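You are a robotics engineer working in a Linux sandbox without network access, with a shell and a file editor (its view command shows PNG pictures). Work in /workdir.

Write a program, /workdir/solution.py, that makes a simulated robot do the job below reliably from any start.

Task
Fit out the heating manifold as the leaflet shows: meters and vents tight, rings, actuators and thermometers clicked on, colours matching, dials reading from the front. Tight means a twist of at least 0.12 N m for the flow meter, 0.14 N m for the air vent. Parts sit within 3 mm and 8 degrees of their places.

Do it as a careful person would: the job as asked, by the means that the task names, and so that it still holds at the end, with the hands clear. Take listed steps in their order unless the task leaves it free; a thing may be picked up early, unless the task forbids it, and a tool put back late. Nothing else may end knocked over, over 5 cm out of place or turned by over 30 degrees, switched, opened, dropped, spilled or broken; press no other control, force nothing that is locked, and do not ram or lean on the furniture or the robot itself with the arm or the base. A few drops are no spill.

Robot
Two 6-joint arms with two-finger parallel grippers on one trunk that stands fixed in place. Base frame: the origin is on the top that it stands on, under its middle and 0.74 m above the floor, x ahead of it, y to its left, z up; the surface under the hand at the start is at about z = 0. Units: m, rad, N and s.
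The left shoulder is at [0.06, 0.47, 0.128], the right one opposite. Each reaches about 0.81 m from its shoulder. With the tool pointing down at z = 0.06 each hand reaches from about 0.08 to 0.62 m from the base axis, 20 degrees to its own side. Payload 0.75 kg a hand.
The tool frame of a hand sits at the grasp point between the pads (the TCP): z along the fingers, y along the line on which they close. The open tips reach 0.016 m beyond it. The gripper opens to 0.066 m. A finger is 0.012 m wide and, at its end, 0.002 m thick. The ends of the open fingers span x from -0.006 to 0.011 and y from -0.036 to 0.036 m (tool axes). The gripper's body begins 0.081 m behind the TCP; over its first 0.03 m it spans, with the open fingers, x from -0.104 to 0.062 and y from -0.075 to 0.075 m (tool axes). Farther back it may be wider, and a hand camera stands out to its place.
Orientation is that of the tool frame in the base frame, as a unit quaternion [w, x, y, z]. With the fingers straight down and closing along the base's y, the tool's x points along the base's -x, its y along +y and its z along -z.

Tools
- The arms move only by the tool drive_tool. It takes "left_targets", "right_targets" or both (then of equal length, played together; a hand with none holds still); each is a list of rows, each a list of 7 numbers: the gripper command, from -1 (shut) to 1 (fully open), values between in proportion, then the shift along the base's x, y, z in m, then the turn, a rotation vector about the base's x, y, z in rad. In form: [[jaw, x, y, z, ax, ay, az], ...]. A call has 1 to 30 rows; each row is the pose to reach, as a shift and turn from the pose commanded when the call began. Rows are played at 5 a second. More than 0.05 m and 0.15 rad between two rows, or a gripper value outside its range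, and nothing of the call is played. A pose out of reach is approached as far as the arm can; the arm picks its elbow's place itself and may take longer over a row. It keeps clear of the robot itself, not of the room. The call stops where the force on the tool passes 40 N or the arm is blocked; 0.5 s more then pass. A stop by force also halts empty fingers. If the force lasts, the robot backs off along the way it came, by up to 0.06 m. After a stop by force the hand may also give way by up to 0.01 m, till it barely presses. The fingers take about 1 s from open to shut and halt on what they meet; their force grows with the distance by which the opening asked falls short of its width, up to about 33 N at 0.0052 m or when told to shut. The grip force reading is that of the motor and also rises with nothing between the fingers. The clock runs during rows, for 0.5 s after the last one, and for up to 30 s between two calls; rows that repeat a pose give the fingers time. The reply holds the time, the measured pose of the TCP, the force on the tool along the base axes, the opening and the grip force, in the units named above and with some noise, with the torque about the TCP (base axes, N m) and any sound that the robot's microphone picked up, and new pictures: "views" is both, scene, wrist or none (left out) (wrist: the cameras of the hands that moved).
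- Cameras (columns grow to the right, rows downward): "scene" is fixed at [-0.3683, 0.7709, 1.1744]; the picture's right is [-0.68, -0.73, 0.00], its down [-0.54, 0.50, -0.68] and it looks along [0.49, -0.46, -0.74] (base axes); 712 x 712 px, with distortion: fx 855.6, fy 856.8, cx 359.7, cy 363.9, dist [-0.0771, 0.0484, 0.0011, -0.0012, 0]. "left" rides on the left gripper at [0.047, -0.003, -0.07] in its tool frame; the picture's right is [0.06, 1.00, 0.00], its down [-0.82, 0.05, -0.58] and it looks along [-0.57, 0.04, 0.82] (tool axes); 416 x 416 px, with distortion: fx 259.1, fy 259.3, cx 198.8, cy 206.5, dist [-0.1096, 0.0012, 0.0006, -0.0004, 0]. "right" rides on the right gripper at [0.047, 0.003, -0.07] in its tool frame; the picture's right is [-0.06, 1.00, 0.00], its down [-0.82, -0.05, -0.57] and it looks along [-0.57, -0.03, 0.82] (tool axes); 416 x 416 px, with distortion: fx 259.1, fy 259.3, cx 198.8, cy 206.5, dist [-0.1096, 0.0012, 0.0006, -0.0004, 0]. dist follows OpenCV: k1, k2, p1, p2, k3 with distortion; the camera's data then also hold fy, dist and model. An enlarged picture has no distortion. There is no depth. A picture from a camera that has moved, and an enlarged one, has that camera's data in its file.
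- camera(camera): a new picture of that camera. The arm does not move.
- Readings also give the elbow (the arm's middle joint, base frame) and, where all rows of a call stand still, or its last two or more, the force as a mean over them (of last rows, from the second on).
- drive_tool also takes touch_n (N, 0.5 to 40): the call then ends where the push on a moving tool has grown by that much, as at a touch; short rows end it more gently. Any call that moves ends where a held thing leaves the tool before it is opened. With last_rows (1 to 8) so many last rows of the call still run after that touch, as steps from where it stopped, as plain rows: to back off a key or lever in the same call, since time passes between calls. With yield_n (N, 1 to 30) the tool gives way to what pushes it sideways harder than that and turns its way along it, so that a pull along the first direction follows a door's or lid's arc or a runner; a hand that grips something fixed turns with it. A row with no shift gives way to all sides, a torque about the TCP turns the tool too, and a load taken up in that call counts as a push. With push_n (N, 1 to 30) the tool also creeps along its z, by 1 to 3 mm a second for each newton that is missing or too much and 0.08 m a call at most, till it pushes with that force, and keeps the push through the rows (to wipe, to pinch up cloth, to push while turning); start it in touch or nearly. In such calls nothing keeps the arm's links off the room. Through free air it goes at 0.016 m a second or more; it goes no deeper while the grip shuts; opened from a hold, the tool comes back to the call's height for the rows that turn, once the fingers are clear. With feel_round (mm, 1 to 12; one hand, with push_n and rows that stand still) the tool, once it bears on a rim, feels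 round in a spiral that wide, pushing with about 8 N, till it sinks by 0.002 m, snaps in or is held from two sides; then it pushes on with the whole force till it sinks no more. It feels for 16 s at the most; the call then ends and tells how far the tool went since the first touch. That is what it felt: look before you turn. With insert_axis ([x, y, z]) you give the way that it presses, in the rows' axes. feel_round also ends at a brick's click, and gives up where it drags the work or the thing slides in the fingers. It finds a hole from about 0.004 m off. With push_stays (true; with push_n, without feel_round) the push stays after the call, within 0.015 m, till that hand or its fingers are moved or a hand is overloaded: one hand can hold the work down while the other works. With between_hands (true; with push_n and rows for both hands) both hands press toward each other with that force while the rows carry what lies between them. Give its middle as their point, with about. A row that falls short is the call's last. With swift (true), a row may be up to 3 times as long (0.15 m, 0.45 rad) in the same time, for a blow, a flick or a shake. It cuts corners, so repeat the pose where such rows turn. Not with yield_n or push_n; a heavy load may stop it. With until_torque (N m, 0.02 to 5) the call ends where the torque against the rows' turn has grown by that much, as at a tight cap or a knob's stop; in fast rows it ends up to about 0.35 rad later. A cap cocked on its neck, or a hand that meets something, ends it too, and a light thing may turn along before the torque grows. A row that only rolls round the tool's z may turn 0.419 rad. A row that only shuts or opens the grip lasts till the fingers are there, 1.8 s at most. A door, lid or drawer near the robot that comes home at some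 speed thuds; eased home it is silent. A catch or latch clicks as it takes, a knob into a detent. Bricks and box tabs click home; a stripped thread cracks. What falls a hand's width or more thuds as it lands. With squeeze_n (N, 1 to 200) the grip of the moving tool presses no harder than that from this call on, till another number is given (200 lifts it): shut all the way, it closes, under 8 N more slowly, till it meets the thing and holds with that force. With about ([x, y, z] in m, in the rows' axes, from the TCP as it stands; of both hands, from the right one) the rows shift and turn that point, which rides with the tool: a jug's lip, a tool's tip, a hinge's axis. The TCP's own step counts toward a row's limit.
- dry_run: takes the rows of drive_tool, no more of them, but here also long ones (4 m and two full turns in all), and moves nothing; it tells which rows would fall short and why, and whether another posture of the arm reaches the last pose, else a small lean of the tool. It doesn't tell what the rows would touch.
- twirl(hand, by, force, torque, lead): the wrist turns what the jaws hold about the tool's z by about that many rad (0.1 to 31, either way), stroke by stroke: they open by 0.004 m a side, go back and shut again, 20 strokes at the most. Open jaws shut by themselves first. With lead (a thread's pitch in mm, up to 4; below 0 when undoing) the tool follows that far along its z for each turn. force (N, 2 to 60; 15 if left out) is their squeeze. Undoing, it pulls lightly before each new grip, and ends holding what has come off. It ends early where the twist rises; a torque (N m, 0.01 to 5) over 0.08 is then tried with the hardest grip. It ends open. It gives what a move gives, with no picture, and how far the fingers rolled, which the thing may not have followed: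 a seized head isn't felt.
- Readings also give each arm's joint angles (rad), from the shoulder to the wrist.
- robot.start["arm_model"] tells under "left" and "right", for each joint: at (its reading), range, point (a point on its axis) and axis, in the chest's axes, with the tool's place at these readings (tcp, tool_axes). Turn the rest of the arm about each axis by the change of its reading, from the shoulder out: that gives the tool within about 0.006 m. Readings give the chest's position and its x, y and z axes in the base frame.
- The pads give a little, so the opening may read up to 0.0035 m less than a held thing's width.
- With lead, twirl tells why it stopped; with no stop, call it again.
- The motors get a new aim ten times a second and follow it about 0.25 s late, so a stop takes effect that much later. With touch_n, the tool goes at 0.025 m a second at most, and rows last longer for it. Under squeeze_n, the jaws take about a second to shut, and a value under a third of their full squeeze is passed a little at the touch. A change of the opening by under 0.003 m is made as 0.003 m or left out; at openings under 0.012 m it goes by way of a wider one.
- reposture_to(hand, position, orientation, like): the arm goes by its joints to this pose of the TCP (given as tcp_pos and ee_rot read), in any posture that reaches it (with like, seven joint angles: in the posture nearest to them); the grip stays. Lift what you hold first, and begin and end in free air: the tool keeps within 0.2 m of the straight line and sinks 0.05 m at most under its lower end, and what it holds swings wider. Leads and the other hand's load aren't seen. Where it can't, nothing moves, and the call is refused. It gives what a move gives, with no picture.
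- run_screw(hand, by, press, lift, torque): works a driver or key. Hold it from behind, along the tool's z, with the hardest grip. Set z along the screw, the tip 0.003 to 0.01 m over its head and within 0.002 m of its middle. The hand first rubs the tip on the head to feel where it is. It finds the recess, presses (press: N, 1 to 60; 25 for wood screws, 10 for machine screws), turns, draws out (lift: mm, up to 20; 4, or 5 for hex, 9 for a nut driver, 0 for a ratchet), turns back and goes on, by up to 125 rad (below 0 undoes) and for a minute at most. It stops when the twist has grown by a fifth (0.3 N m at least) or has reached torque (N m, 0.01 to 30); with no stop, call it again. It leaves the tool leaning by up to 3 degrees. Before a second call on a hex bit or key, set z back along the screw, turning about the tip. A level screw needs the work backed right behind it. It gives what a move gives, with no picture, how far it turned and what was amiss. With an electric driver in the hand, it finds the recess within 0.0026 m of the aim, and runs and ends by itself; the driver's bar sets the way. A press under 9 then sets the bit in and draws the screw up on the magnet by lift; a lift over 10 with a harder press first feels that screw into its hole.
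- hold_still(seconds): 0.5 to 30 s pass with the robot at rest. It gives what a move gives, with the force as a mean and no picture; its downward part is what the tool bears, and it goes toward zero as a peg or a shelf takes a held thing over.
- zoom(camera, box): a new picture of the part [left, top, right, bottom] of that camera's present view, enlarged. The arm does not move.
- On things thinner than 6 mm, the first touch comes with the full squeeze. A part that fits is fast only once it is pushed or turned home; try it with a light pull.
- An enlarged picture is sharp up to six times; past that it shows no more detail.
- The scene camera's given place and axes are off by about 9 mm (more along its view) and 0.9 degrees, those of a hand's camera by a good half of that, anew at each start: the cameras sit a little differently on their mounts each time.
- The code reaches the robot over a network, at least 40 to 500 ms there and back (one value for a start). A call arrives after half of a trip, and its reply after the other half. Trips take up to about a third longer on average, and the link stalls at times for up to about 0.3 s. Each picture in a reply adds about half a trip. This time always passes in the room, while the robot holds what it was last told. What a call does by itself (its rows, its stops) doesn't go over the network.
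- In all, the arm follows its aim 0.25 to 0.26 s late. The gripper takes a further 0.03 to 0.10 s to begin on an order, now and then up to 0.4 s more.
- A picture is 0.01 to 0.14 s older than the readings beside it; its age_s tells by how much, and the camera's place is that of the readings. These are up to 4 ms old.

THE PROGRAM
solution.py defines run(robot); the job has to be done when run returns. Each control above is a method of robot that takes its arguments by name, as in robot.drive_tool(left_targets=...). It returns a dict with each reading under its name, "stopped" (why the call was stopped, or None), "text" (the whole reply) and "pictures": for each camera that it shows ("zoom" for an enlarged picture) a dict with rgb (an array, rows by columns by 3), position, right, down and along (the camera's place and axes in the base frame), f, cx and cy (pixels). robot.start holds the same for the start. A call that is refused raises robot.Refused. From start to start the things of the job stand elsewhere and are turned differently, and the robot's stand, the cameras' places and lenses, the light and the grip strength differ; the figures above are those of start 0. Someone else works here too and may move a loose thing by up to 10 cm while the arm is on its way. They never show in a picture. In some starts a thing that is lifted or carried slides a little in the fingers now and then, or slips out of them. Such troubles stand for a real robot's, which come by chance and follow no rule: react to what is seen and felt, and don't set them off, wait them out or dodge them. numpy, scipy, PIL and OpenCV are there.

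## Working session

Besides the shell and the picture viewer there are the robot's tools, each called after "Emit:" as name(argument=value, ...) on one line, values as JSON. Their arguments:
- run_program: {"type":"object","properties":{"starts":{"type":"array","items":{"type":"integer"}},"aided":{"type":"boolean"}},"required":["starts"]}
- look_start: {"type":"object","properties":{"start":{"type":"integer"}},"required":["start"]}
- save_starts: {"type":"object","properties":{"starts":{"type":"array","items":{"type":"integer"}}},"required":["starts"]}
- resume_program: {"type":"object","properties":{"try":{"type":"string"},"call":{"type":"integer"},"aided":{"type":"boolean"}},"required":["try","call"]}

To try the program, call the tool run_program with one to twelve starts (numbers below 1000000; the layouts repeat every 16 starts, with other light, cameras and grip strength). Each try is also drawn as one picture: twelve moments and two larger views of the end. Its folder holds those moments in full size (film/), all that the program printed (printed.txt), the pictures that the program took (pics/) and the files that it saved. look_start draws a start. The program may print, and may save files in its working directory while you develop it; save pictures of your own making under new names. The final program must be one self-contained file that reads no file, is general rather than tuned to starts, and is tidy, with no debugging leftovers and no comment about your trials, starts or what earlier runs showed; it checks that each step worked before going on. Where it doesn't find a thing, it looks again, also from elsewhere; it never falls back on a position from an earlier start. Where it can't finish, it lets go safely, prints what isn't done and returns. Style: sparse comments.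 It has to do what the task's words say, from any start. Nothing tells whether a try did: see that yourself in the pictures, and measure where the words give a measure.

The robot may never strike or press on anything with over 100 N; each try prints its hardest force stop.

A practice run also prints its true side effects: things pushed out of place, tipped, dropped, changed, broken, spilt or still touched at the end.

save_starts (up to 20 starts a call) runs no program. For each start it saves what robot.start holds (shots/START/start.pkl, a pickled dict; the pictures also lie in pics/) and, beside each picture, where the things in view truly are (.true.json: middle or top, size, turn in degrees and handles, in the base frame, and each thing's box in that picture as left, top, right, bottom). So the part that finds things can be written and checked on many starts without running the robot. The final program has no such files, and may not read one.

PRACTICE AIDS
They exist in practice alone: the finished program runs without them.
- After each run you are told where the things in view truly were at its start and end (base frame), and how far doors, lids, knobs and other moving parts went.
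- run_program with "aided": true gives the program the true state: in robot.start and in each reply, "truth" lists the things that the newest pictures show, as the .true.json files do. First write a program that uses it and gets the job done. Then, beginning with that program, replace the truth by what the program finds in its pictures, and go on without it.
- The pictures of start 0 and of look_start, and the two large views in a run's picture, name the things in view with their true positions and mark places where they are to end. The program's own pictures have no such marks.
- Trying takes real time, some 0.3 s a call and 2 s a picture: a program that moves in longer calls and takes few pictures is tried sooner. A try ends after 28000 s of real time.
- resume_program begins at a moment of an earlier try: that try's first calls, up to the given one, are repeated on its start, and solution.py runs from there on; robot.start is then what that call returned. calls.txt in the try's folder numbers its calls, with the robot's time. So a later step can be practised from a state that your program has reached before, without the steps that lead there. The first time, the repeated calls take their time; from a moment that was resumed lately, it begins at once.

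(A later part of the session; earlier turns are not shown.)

View /workdir/v/sc0.png

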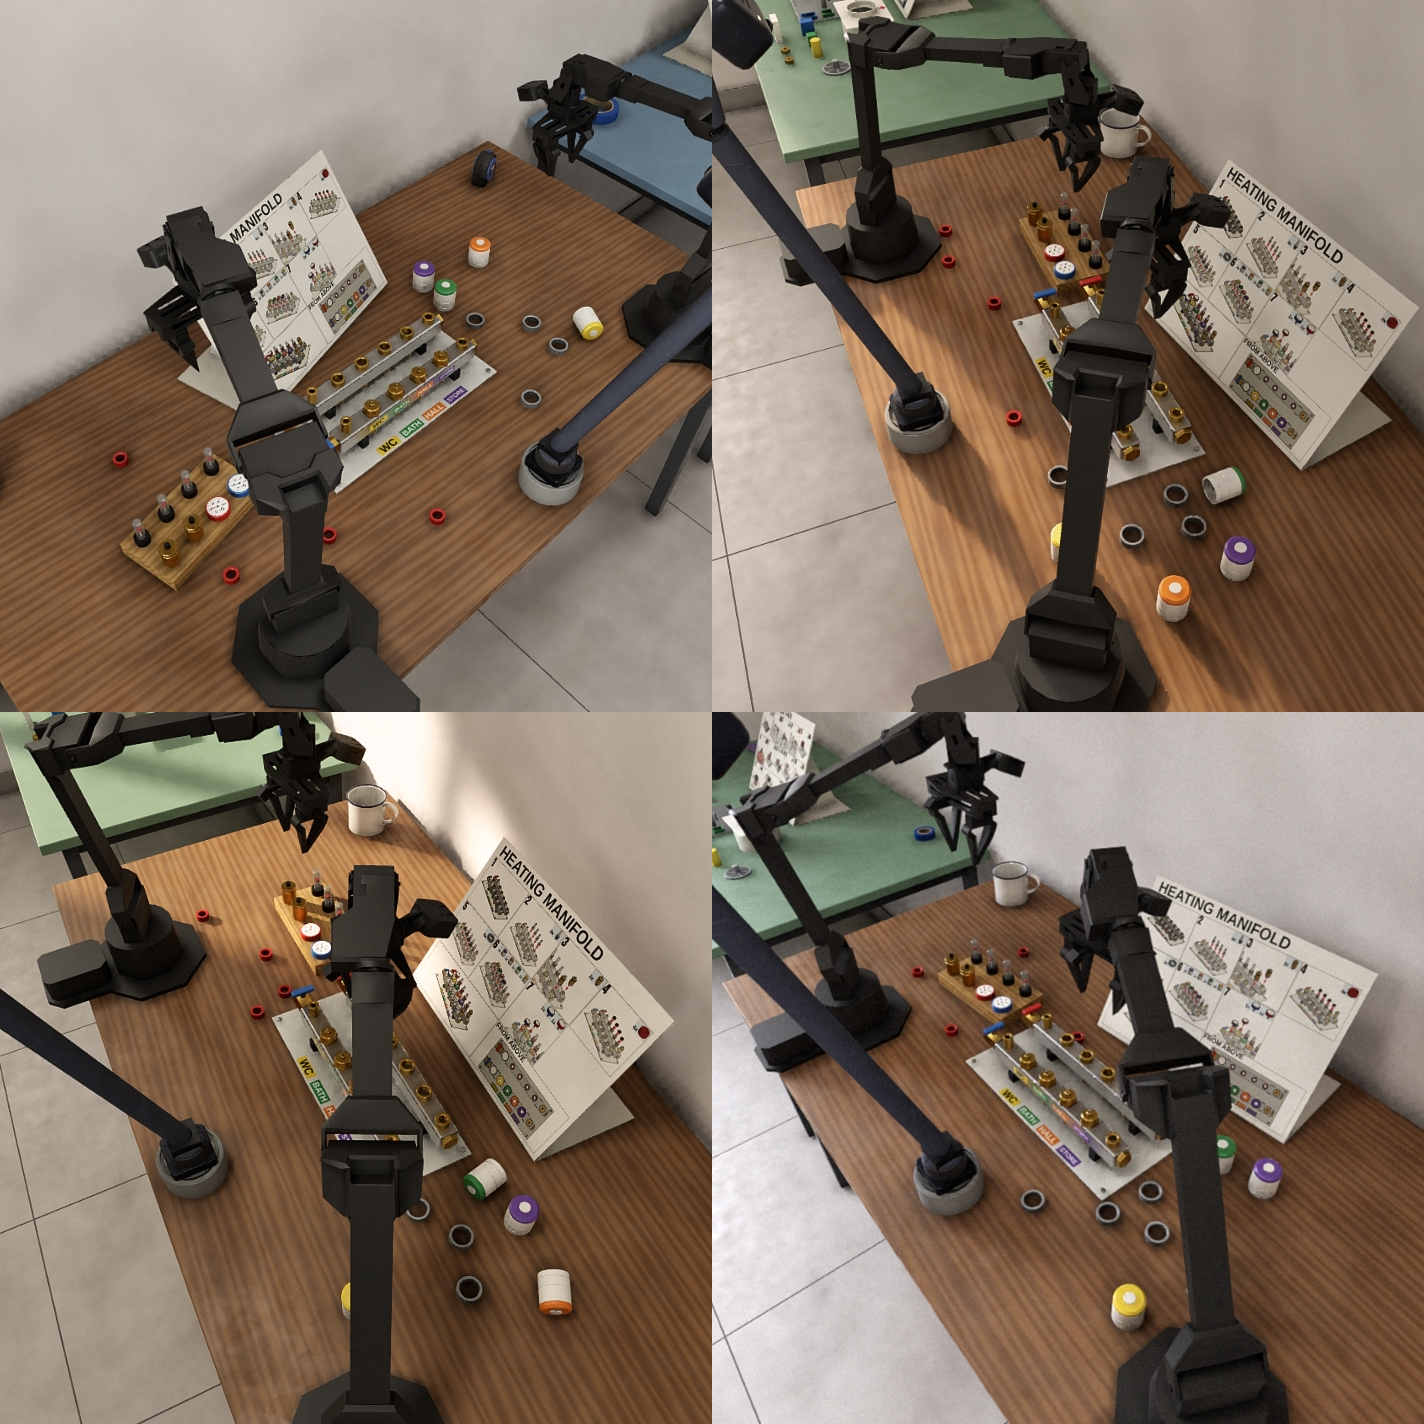

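View /workdir/v/sc1.png

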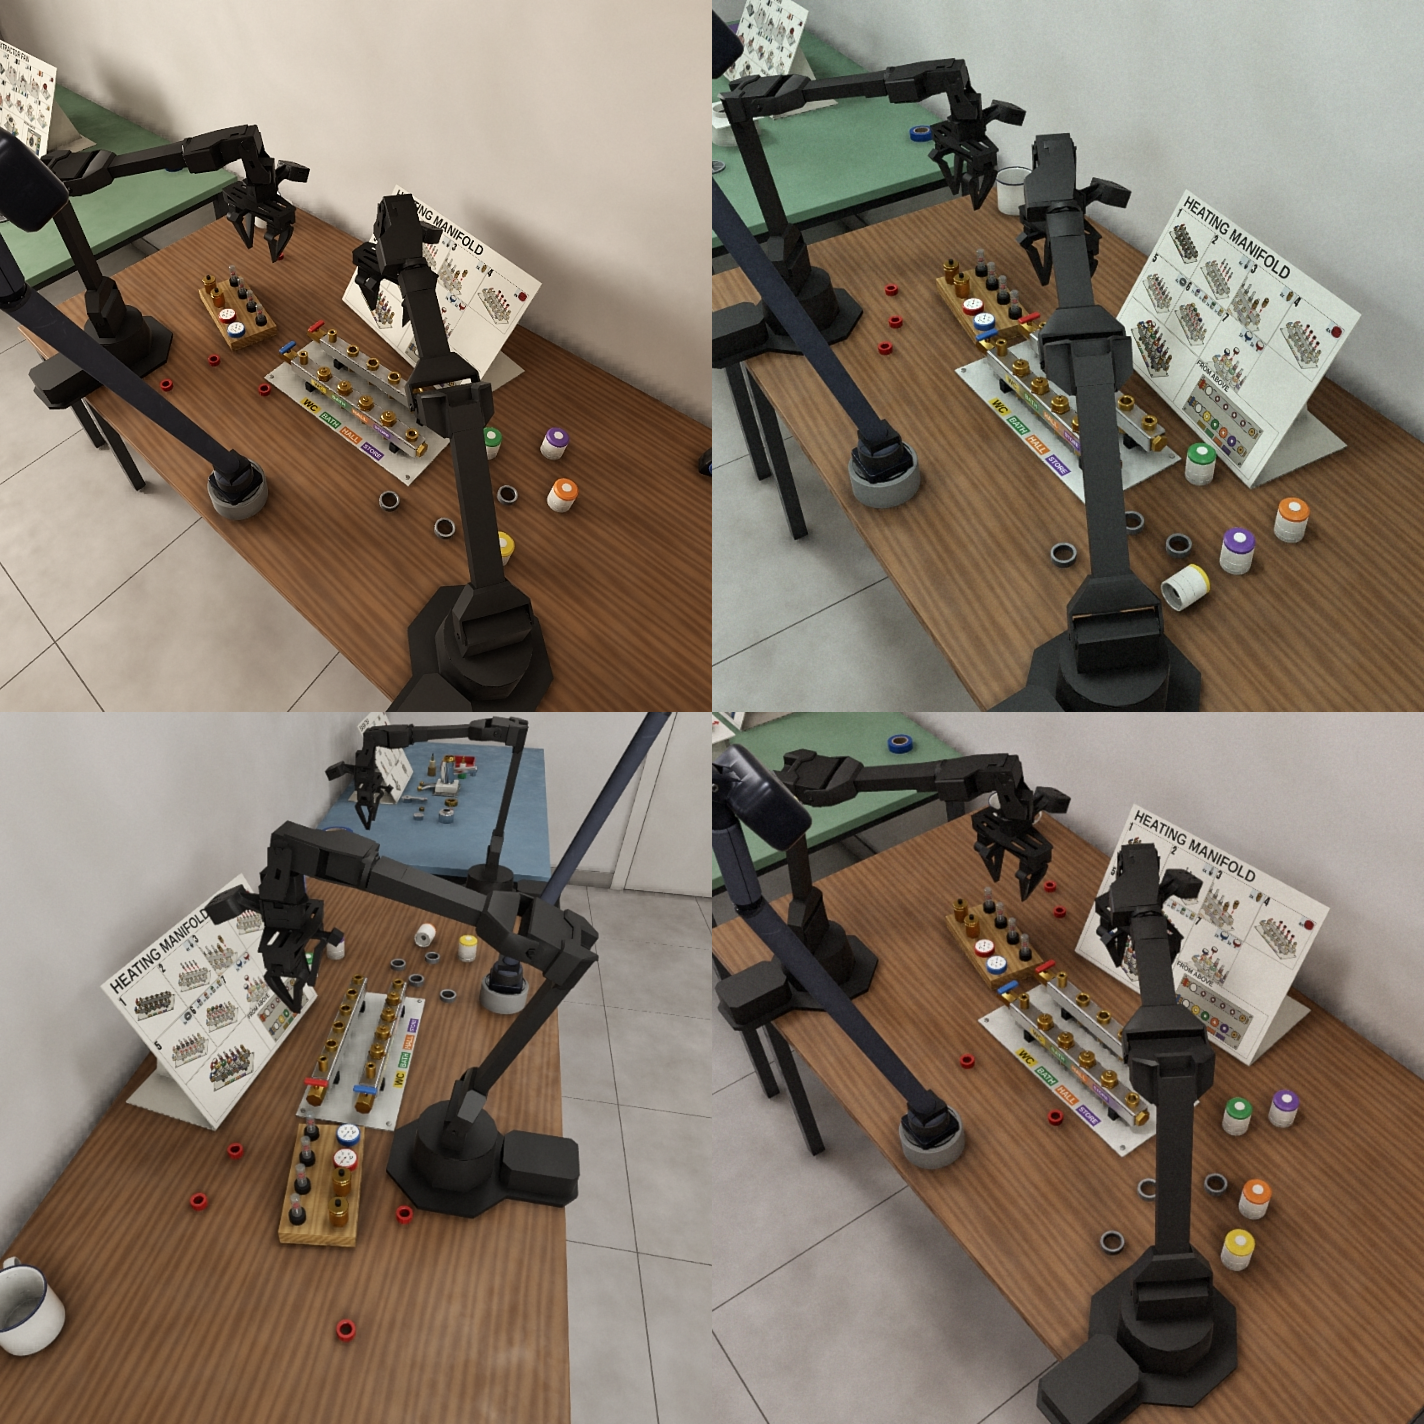

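View /workdir/v/sc2.png

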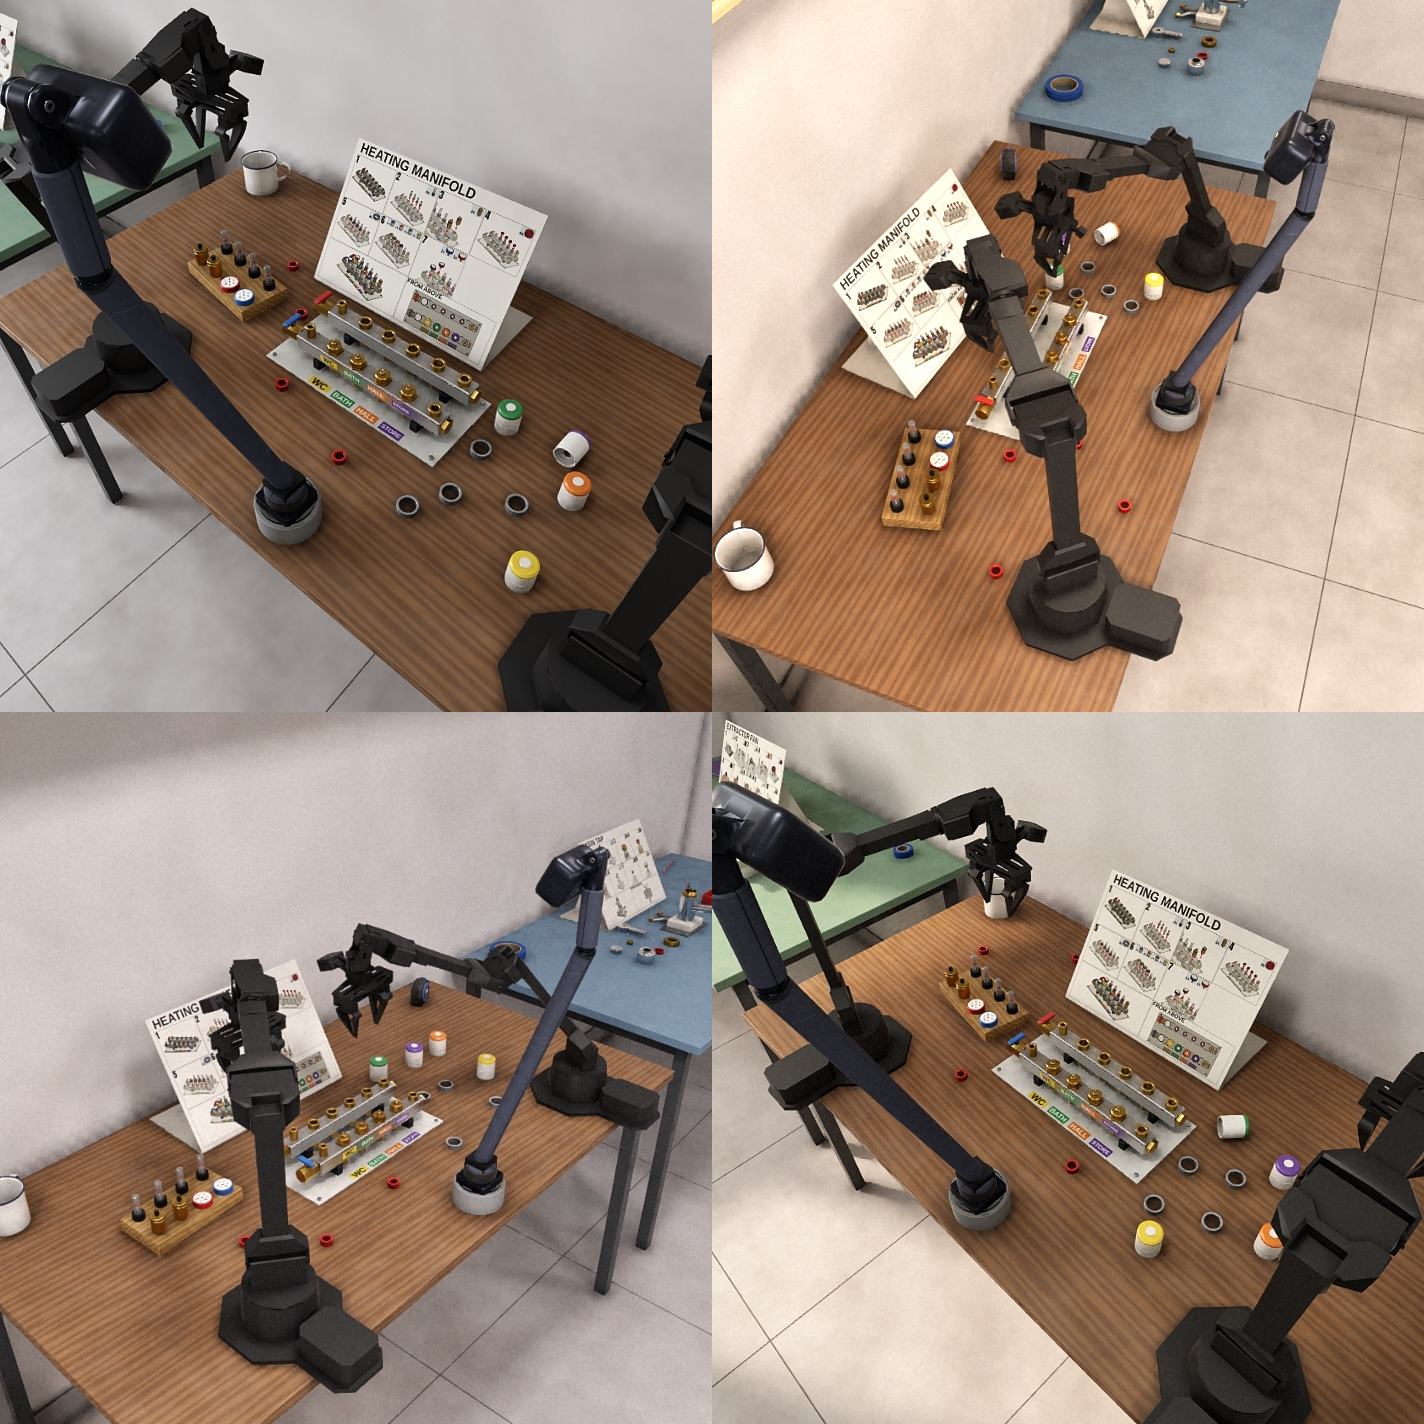

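View /workdir/v/sc3.png

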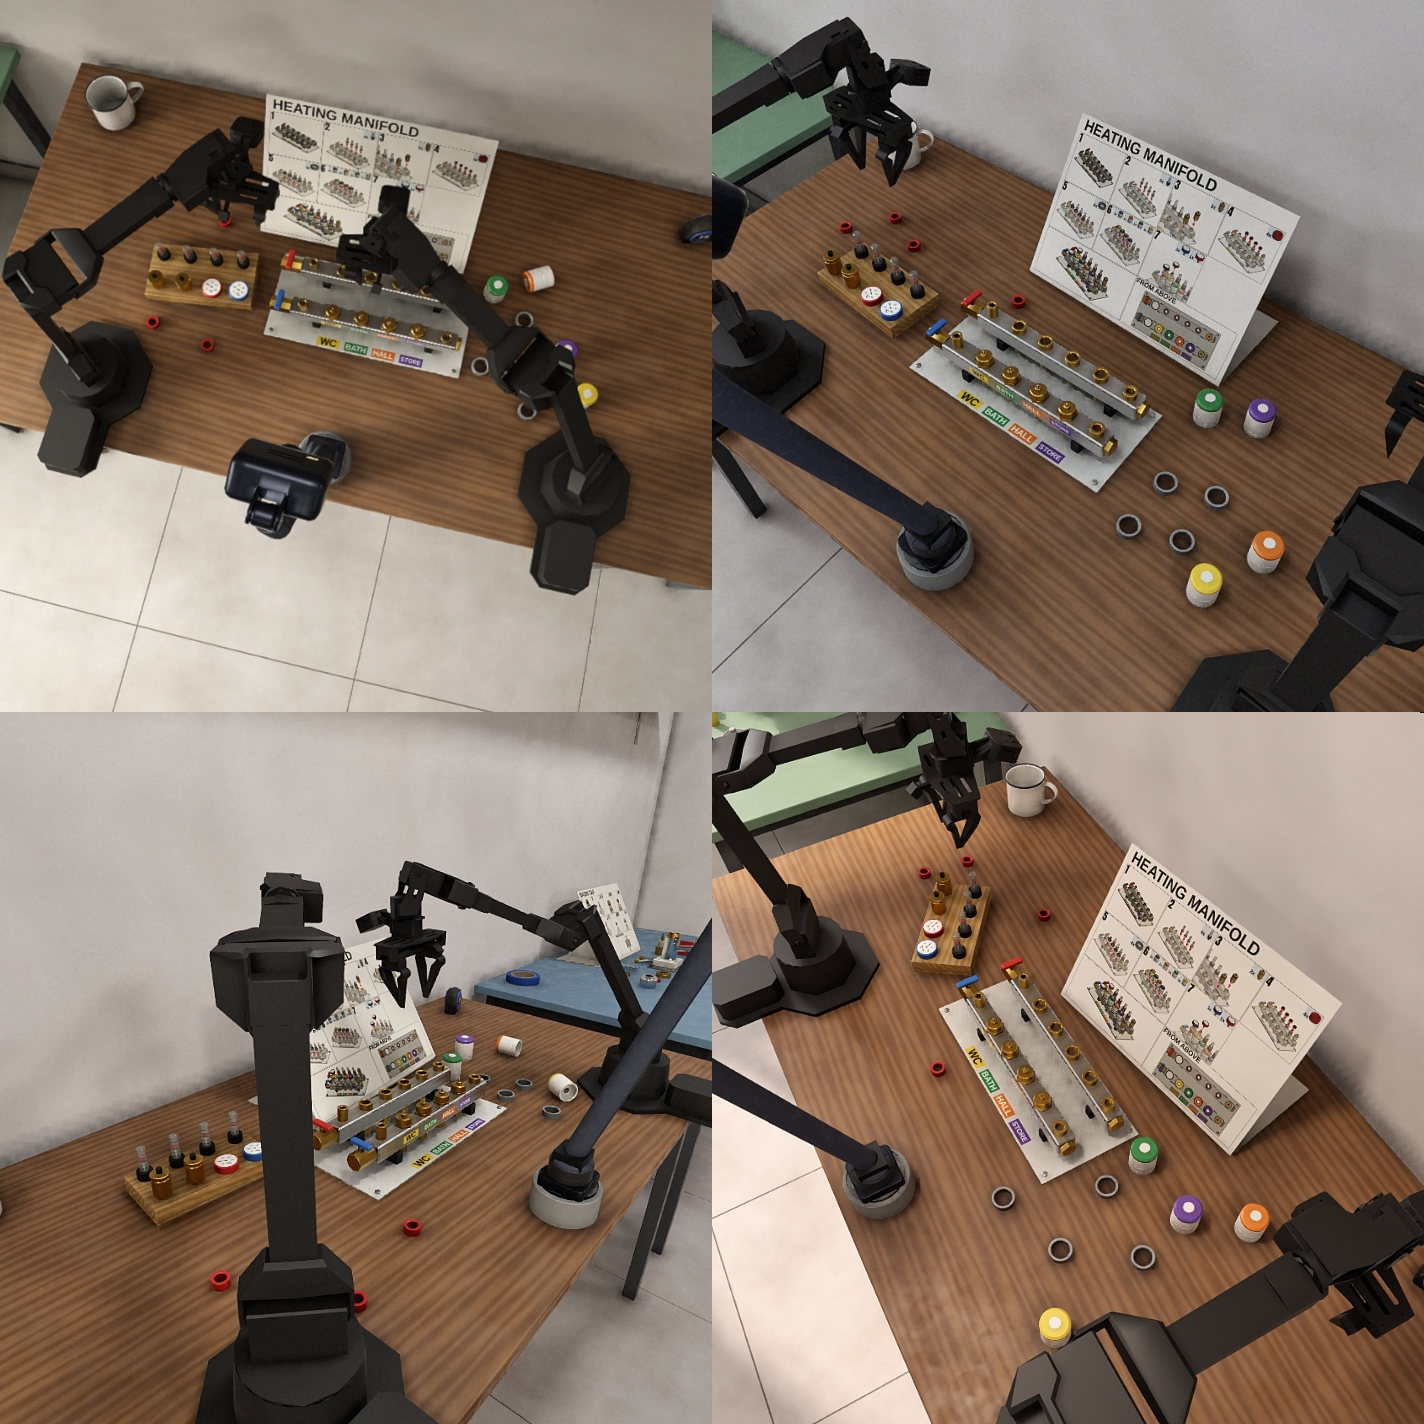

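```bash
cd /workdir; python3 -c "
import json,pickle
for s in range(16):
    seen={}
    for c in ('scene','left','right'):
        for t in json.load(open(f'shots/{s}/pics/000_{c}.true.json'))['things']:
            seen[(t['name'],tuple(t['centre']))]=t
    d=pickle.load(open(f'shots/{s}/start.pkl','rb'))
    print('--',s,'cam',d['pictures']['scene']['position'],round(d['pictures']['scene']['f']),'L',d['left_tcp_pos'],'R',d['right_tcp_pos'],d['chest position'],d['arm_model']['left']['point'][0],d['arm_model']['right']['point'][0])
    by={}
    for (n,c),t in sorted(seen.items()):
        by.setdefault(n,[]).append('(%d,%d%s)'%(c[0]*1000,c[1]*1000,'' if t['tilt']==0 else ' T%d y%d'%(t['tilt'],t['yaw'])))
    print('   ','; '.join(n.split()[0]+' '+''.join(v) for n,v in by.items()))
"
```

```text
-- 0 cam [-0.3683  0.7709  1.1744] 856 L [0.3346, 0.38, 0.3308] R [0.3946, -0.4696, 0.2022] [-0.0001, 0.0002, 0.1281] [0.06, 0.47, -0.048] [0.06, -0.47, -0.048]
    flow (337,561)(349,509)(360,457)(372,406); green (405,-174); lock (73,188)(163,338)(210,491)(506,500); orange (446,-318); purple (470,-181); valve (129,-108)(177,-246)(250,-255)(328,-179); yellow (168,-322 T90 y-29)
-- 1 cam [-0.1239 -0.9231  1.0715] 888 L [0.3513, 0.2276, 0.2455] R [0.3383, -0.0958, 0.2439] [0.0001, -0.0, 0.1282] [0.06, 0.47, -0.048] [0.06, -0.47, -0.048]
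    flow (400,233)(401,286)(402,339)(403,392); green (380,-289 T90 y-179); lock (142,-40)(159,371)(181,465)(201,228); orange (226,-427); purple (334,-406); valve (166,-173)(222,-308)(309,-329)(310,-270); yellow (127,-296)
-- 2 cam [ 0.0098 -0.5465  0.933 ] 681 L [0.3342, 0.3365, 0.2783] R [0.2867, -0.0118, 0.2429] [0.0, -0.0001, 0.128] [0.06, 0.47, -0.048] [0.06, -0.47, -0.048]
    flow (412,309)(413,362)(414,415)(414,468); green (376,-217 T90 y11); lock (189,533)(196,245)(259,270)(263,373); orange (372,-404 T90 y59); purple (393,-290); valve (178,-217)(269,-210)(276,-345)(305,-275); yellow (130,-296)
-- 3 cam [-0.2039 -0.5596  0.8226] 632 L [0.2738, 0.3171, 0.3491] R [0.2863, -0.0163, 0.2431] [0.0, -0.0002, 0.1279] [0.06, 0.47, -0.048] [0.06, -0.47, -0.048]
    air (276,443); flow (335,449)(340,396)(345,344)(350,291); green (353,-227); lock (188,312)(230,525)(364,141)(449,440); purple (372,-301); valve (82,-102)(155,-190)(188,-259)(229,-202); yellow (76,-321)
-- 4 cam [-0.2401 -0.4871  0.9   ] 556 L [0.2863, 0.2087, 0.2843] R [0.3487, -0.0466, 0.2428] [0.0, -0.0001, 0.1281] [0.06, 0.47, -0.048] [0.06, -0.47, -0.048]
    flow (308,284)(325,334)(341,384)(357,435); green (377,-279); lock (61,308)(173,290)(191,146)(524,462); orange (370,-438); purple (460,-374); valve (167,-209)(189,-314)(314,-287)(317,-361); yellow (209,-406)
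-- 5 cam [-0.3254 -0.9304  0.9674] 888 L [0.3165, 0.2743, 0.2697] R [0.2855, -0.032, 0.2653] [0.0002, 0.0001, 0.1279] [0.06, 0.47, -0.048] [0.06, -0.47, -0.048]
    air (333,387); flow (369,220)(376,273)(384,325)(392,378); green (389,-255); lock (144,296)(195,359)(237,460); orange (419,-411); purple (319,-407); valve (134,-265)(154,-333)(245,-273)(272,-344); yellow (226,-410 T90 y-179)
-- 6 cam [0.0616 1.0936 0.7641] 593 L [0.2968, 0.4556, 0.2969] R [0.3946, -0.4695, 0.202] [-0.0001, 0.0002, 0.128] [0.06, 0.47, -0.048] [0.06, -0.47, -0.048]
    flow (268,643)(276,590)(283,538)(291,485); green (441,-9); lock (120,589)(164,779)(413,526)(431,633); orange (199,-213 T90 y81); purple (402,-107); valve (118,16)(171,-133)(195,-29)(246,-85); yellow (92,-162)
-- 7 cam [-0.379  -0.7824  1.1753] 888 L [0.3076, 0.1764, 0.2659] R [0.3398, -0.09, 0.2435] [-0.0001, -0.0, 0.1281] [0.06, 0.47, -0.048] [0.06, -0.47, -0.048]
    flow (369,230)(379,282)(389,334)(400,386); green (402,-285); lock (141,104)(181,-88)(520,313)(558,390); orange (307,-412); purple (473,-324); valve (99,-322)(204,-289)(277,-268)(290,-348); yellow (223,-454)
-- 8 cam [-0.344  -0.4507  0.9111] 672 L [0.3001, 0.4406, 0.3419] R [0.3947, -0.4704, 0.2025] [0.0, 0.0001, 0.128] [0.06, 0.47, -0.048] [0.06, -0.47, -0.048]
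    flow (339,390)(347,443)(356,495)(364,548); green (367,-160); lock (129,12)(181,197)(339,302)(439,423); orange (307,-318); purple (383,-275 T90 y177); valve (128,-131)(189,-168)(240,-258)(292,-157); yellow (139,-326)
-- 9 cam [-0.1909  1.1479  1.4481] 888 L [0.3112, 0.168, 0.2937] R [0.2794, -0.0682, 0.2763] [0.0001, 0.0001, 0.128] [0.06, 0.47, -0.048] [0.06, -0.47, -0.048]
    flow (420,414)(433,363)(447,311)(460,260); green (366,-276); lock (27,254)(162,147)(202,463)(275,220); orange (299,-470 T90 y61); purple (392,-394); valve (172,-259)(236,-290)(303,-254)(308,-349); yellow (139,-323)
-- 10 cam [-0.7608  1.1685  1.1104] 888 L [0.3167, 0.2743, 0.2817] R [0.3466, -0.0561, 0.2428] [0.0001, 0.0001, 0.1281] [0.06, 0.47, -0.048] [0.06, -0.47, -0.048]
    flow (417,499)(420,446)(422,393)(425,340); green (447,-210); lock (132,290)(151,80)(239,393)(428,162); orange (420,-401); purple (426,-318); valve (143,-109)(168,-301)(298,-281)(307,-205); yellow (262,-390)
-- 11 cam [-0.2647 -0.4712  0.8928] 602 L [0.3777, 0.3498, 0.2682] R [0.3948, -0.4699, 0.2024] [-0.0001, -0.0001, 0.1279] [0.06, 0.47, -0.048] [0.06, -0.47, -0.048]
    flow (349,306)(358,359)(367,411)(376,463); green (425,-222 T90 y137); lock (160,-60)(162,255)(468,549)(604,357); orange (269,-396); purple (400,-344); valve (201,-214)(241,-305)(305,-208)(340,-286); yellow (137,-253)
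-- 12 cam [-0.1926 -0.0896  1.4987] 797 L [0.3498, 0.2291, 0.2449] R [0.2857, -0.034, 0.243] [-0.0001, 0.0, 0.1281] [0.06, 0.47, -0.048] [0.06, -0.47, -0.048]
    flow (320,404)(326,352)(333,299)(339,247); green (404,-250); lock (166,275)(187,393)(429,314)(436,501); orange (447,-329 T90 y-60); purple (307,-404); valve (181,-357)(247,-252)(260,-312)(360,-319); yellow (230,-455)
-- 13 cam [-0.2461 -0.4213  0.9623] 750 L [0.3164, 0.3776, 0.3009] R [0.3951, -0.47, 0.2022] [0.0002, -0.0001, 0.1279] [0.06, 0.47, -0.048] [0.06, -0.47, -0.048]
    flow (330,364)(333,417)(337,470)(340,523); green (431,-171); lock (388,631)(431,483)(440,226)(468,572); orange (271,-360); purple (464,-245); valve (197,-185)(223,-258)(288,-188)(313,-260); yellow (179,-318)
-- 14 cam [-0.2421  0.7125  0.5481] 570 L [0.3489, 0.2303, 0.2449] R [0.3463, -0.0626, 0.2428] [0.0002, 0.0002, 0.1279] [0.06, 0.47, -0.048] [0.06, -0.47, -0.048]
    flow (475,241)(480,294)(484,347)(489,399); green (382,-264); lock (103,343)(136,193)(250,434)(463,150); orange (354,-466 T90 y-175); purple (422,-376); valve (140,-255)(238,-328)(241,-256)(316,-288); yellow (161,-344 T90 y145)
-- 15 cam [ 0.0259 -0.5307  1.0116] 722 L [0.325, 0.3632, 0.2939] R [0.3946, -0.4696, 0.202] [0.0001, -0.0, 0.1281] [0.06, 0.47, -0.048] [0.06, -0.47, -0.048]
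    flow (296,353)(327,396)(358,438)(389,481); green (368,-159); lock (162,155)(333,613)(425,602)(488,385); orange (447,-329); purple (371,-270); valve (153,-108)(188,-221)(286,-289)(297,-168); yellow (127,-317)
```

```bash
cd /workdir; cat > solution.py <<'E'
import cv2, time
def run(robot):
    def z(name, box, cam='scene'):
        r = robot.zoom(camera=cam, box=box)
        p = r['pictures']['zoom']
        print(name, {k: (v if k != 'rgb' else v.shape) for k, v in p.items()}, r.get('t'))
        cv2.imwrite(name + '.png', p['rgb'][:, :, ::-1])
        return r
    r = z('leaf', [310, 105, 600, 395])
    print(r['text'], r.keys())
    z('l1', [340, 125, 480, 265])
    z('l2', [450, 160, 590, 300])
    z('l3', [320, 190, 460, 330])
    z('l4', [400, 235, 540, 375])
    z('man', [190, 260, 460, 530])
    z('tray', [100, 205, 240, 345])
    z('man1', [200, 280, 340, 420])
    z('man2', [320, 340, 460, 480])
    z('act', [400, 380, 600, 620])
E
```

```text
(no output)
```

Emit:
run_program(starts=[13], aided=true)

```text
start 13: the program ran to its end; ended at 1 s after 10 calls; force stops 0; side effects: none; picture: runs/002_start13/film.png
truly, at the start (base frame, m): lock collar middle [0.44, 0.226, 0.006], turned 83.0 degrees; lock collar middle [0.468, 0.572, 0.006], turned 81.0 degrees; lock collar middle [0.388, 0.631, 0.006], turned -78.0 degrees; lock collar middle [0.431, 0.483, 0.006], turned -88.0 degrees; flow meter middle [0.34, 0.523, 0.05], turned -94.0 degrees; valve adapter ring middle [0.197, -0.185, 0.006], turned -94.0 degrees; yellow actuator middle [0.179, -0.318, 0.026], turned -89.0 degrees; flow meter middle [0.337, 0.47, 0.05], turned -94.0 degrees; valve adapter ring middle [0.223, -0.258, 0.006], turned -96.0 degrees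; green actuator middle [0.431, -0.171, 0.026], turned -117.0 degrees; flow meter middle [0.333, 0.417, 0.05], turned -94.0 degrees; valve adapter ring middle [0.288, -0.188, 0.006], turned -109.0 degrees; orange actuator middle [0.271, -0.36, 0.026], turned -115.0 degrees; flow meter middle [0.33, 0.364, 0.05], turned -94.0 degrees; valve adapter ring middle [0.313, -0.26, 0.006], turned -109.0 degrees; purple actuator middle [0.464, -0.245, 0.026], turned -54.0 degrees
truly, at the end (base frame, m): lock collar middle [0.44, 0.226, 0.006], turned 83.0 degrees; lock collar middle [0.468, 0.572, 0.006], turned 81.0 degrees; lock collar middle [0.388, 0.631, 0.006], turned -78.0 degrees; lock collar middle [0.431, 0.483, 0.006], turned -88.0 degrees; flow meter middle [0.34, 0.523, 0.05], turned -94.0 degrees; valve adapter ring middle [0.197, -0.185, 0.006], turned -94.0 degrees; yellow actuator middle [0.179, -0.318, 0.026], turned -89.0 degrees; flow meter middle [0.337, 0.47, 0.05], turned -94.0 degrees; valve adapter ring middle [0.223, -0.258, 0.006], turned -96.0 degrees; green actuator middle [0.431, -0.171, 0.026], turned -117.0 degrees; flow meter middle [0.333, 0.417, 0.05], turned -94.0 degrees; valve adapter ring middle [0.288, -0.188, 0.006], turned -109.0 degrees; orange actuator middle [0.271, -0.36, 0.026], turned -115.0 degrees; flow meter middle [0.33, 0.364, 0.05], turned -94.0 degrees; valve adapter ring middle [0.313, -0.26, 0.006], turned -109.0 degrees; purple actuator middle [0.464, -0.245, 0.026], turned -54.0 degrees
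t', '2.42 times; it has an f, cx and cy of its own', 'truth', 'pictures'])
l1 {'position': array([-0.2461, -0.4213,  0.9623]), 'right': array([ 0.6133, -0.7899,  0.    ]), 'down': array([-0.6108, -0.4743, -0.634 ]), 'along': array([ 0.5007,  0.3888, -0.7734]), 'f': 3757.5, 'cx': 100.7, 'cy': 1207.1, 'age_s': 0.088, 'rgb': (712, 712, 3)} None
l2 {'position': array([-0.2461, -0.4213,  0.9623]), 'right': array([ 0.6133, -0.7899,  0.    ]), 'down': array([-0.6108, -0.4743, -0.634 ]), 'along': array([ 0.5007,  0.3888, -0.7734]), 'f': 3735.4, 'cx': -450.4, 'cy': 1029.0, 'age_s': 0.065, 'rgb': (712, 712, 3)} None
l3 {'position': array([-0.2461, -0.4213,  0.9623]), 'right': array([ 0.6133, -0.7899,  0.    ]), 'down': array([-0.6108, -0.4743, -0.634 ]), 'along': array([ 0.5007,  0.3888, -0.7734]), 'f': 3791.2, 'cx': 201.3, 'cy': 882.8, 'age_s': 0.053, 'rgb': (712, 712, 3)} None
l4 {'position': array([-0.2461, -0.4213,  0.9623]), 'right': array([ 0.6133, -0.7899,  0.    ]), 'down': array([-0.6108, -0.4743, -0.634 ]), 'along': array([ 0.5007,  0.3888, -0.7734]), 'f': 3779.9, 'cx': -203.3, 'cy': 654.7, 'age_s': 0.086, 'rgb': (712, 712, 3)} None
man {'position': array([-0.2461, -0.4213,  0.9623]), 'right': array([ 0.6133, -0.7899,  0.    ]), 'down': array([-0.6108, -0.4743, -0.634 ]), 'along': array([ 0.5007,  0.3888, -0.7734]), 'f': 1968.1, 'cx': 447.4, 'cy': 273.9, 'age_s': 0.063, 'rgb': (712, 712, 3)} None
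tray {'position': array([-0.2461, -0.4213,  0.9623]), 'right': array([ 0.6133, -0.7899,  0.    ]), 'down': array([-0.6108, -0.4743, -0.634 ]), 'along': array([ 0.5007,  0.3888, -0.7734]), 'f': 3746.4, 'cx': 1310.1, 'cy': 803.9, 'age_s': 0.097, 'rgb': (712, 712, 3)} None
man1 {'position': array([-0.2461, -0.4213,  0.9623]), 'right': array([ 0.6133, -0.7899,  0.    ]), 'down': array([-0.6108, -0.4743, -0.634 ]), 'along': array([ 0.5007,  0.3888, -0.7734]), 'f': 3800.4, 'cx': 811.5, 'cy': 426.9, 'age_s': 0.084, 'rgb': (712, 712, 3)} None
man2 {'position': array([-0.2461, -0.4213,  0.9623]), 'right': array([ 0.6133, -0.7899,  0.    ]), 'down': array([-0.6108, -0.4743, -0.634 ]), 'along': array([ 0.5007,  0.3888, -0.7734]), 'f': 3805.0, 'cx': 201.5, 'cy': 121.6, 'age_s': 0.071, 'rgb': (712, 712, 3)} None
act {'position': array([-0.2461, -0.4213,  0.9623]), 'right': array([ 0.6133, -0.7899,  0.    ]), 'down': array([-0.6108, -0.4743, -0.634 ]), 'along': array([ 0.5007,  0.3888, -0.7734]), 'f': 2196.1, 'cx': -60.4, 'cy': -47.2, 'age_s': 0.048, 'rgb': (712, 712, 3)} None
```

```bash
cd /workdir; ls -R runs | head -50; cat runs/002_start13/calls.txt; head -c 1500 runs/002_start13/printed.txt; python3 -c "
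import cv2,numpy as np
d='runs/002_start13/'
ims=[cv2.imread(d+n+'.png') for n in ('l1','l2','l3','l4')]
cv2.imwrite('v/a.png',np.vstack([np.hstack(ims[:2]),np.hstack(ims[2:])]))
ims=[cv2.imread(d+n+'.png') for n in ('man1','man2','tray','act')]
cv2.imwrite('v/b.png',np.vstack([np.hstack(ims[:2]),np.hstack(ims[2:])]))
"
```

```text
runs:
002_start13

runs/002_start13:
act.png
calls.txt
film
film.png
l1.png
l2.png
l3.png
l4.png
leaf.png
man.png
man1.png
man2.png
pics
printed.txt
solution.py
tray.png

runs/002_start13/film:
00_0s.png
01_0s.png
02_0s.png
03_0s.png
04_0s.png
05_0s.png
06_1s.png
07_1s.png
08_1s.png
09_1s.png
10_1s.png
11_1s.png

runs/002_start13/pics:
000_left.json
000_left.png
000_right.json
000_right.png
000_scene.json
000_scene.png
001_zoom.json
001_zoom.png
002_zoom.json
002_zoom.png
003_zoom.json
003_zoom.png
004_zoom.json
004_zoom.png
1 0.1 s zoom
2 0.2 s zoom
3 0.3 s zoom
4 0.4 s zoom
5 0.5 s zoom
6 0.6 s zoom
7 0.7 s zoom
8 0.8 s zoom
9 0.9 s zoom
10 1.1 s zoom
leaf {'position': array([-0.2461, -0.4213,  0.9623]), 'right': array([ 0.6133, -0.7899,  0.    ]), 'down': array([-0.6108, -0.4743, -0.634 ]), 'along': array([ 0.5007,  0.3888, -0.7734]), 'f': 1813.6, 'cx': 120.8, 'cy': 636.1, 'age_s': 0.055, 'rgb': (712, 712, 3)} None
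2.42 times; it has an f, cx and cy of its own dict_keys(['stopped', 'text', '2.42 times; it has an f, cx and cy of its own', 'truth', 'pictures'])
l1 {'position': array([-0.2461, -0.4213,  0.9623]), 'right': array([ 0.6133, -0.7899,  0.    ]), 'down': array([-0.6108, -0.4743, -0.634 ]), 'along': array([ 0.5007,  0.3888, -0.7734]), 'f': 3757.5, 'cx': 100.7, 'cy': 1207.1, 'age_s': 0.088, 'rgb': (712, 712, 3)} None
l2 {'position': array([-0.2461, -0.4213,  0.9623]), 'right': array([ 0.6133, -0.7899,  0.    ]), 'down': array([-0.6108, -0.4743, -0.634 ]), 'along': array([ 0.5007,  0.3888, -0.7734]), 'f': 3735.4, 'cx': -450.4, 'cy': 1029.0, 'age_s': 0.065, 'rgb': (712, 712, 3)} None
l3 {'position': array([-0.2461, -0.4213,  0.9623]), 'right': array([ 0.6133, -0.7899,  0.    ]), 'down': array([-0.6108, -0.4743, -0.634 ]), 'along': array([ 0.5007,  0.3888, -0.7734]), 'f': 3791.2, 'cx': 201.3, 'cy': 882.8, 'age_s': 0.053, 'rgb': (712, 712, 3)} None
l4 {'position': array([-0.2461, -0.4213,  0.9623]), 'right': array([ 0.6133, -0.7899,  0.    ]), 'down': array([-0.6108, -0.4743, -0.634 ]), 'along': array([ 0.5007,  0.3888, -0.7734]), 'f': 3779.9, 'cx': -203.3, 'cy': 654.7, 'age_s': 0.086, 'rgb': (712, 712, 3)} None
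man {'p
```

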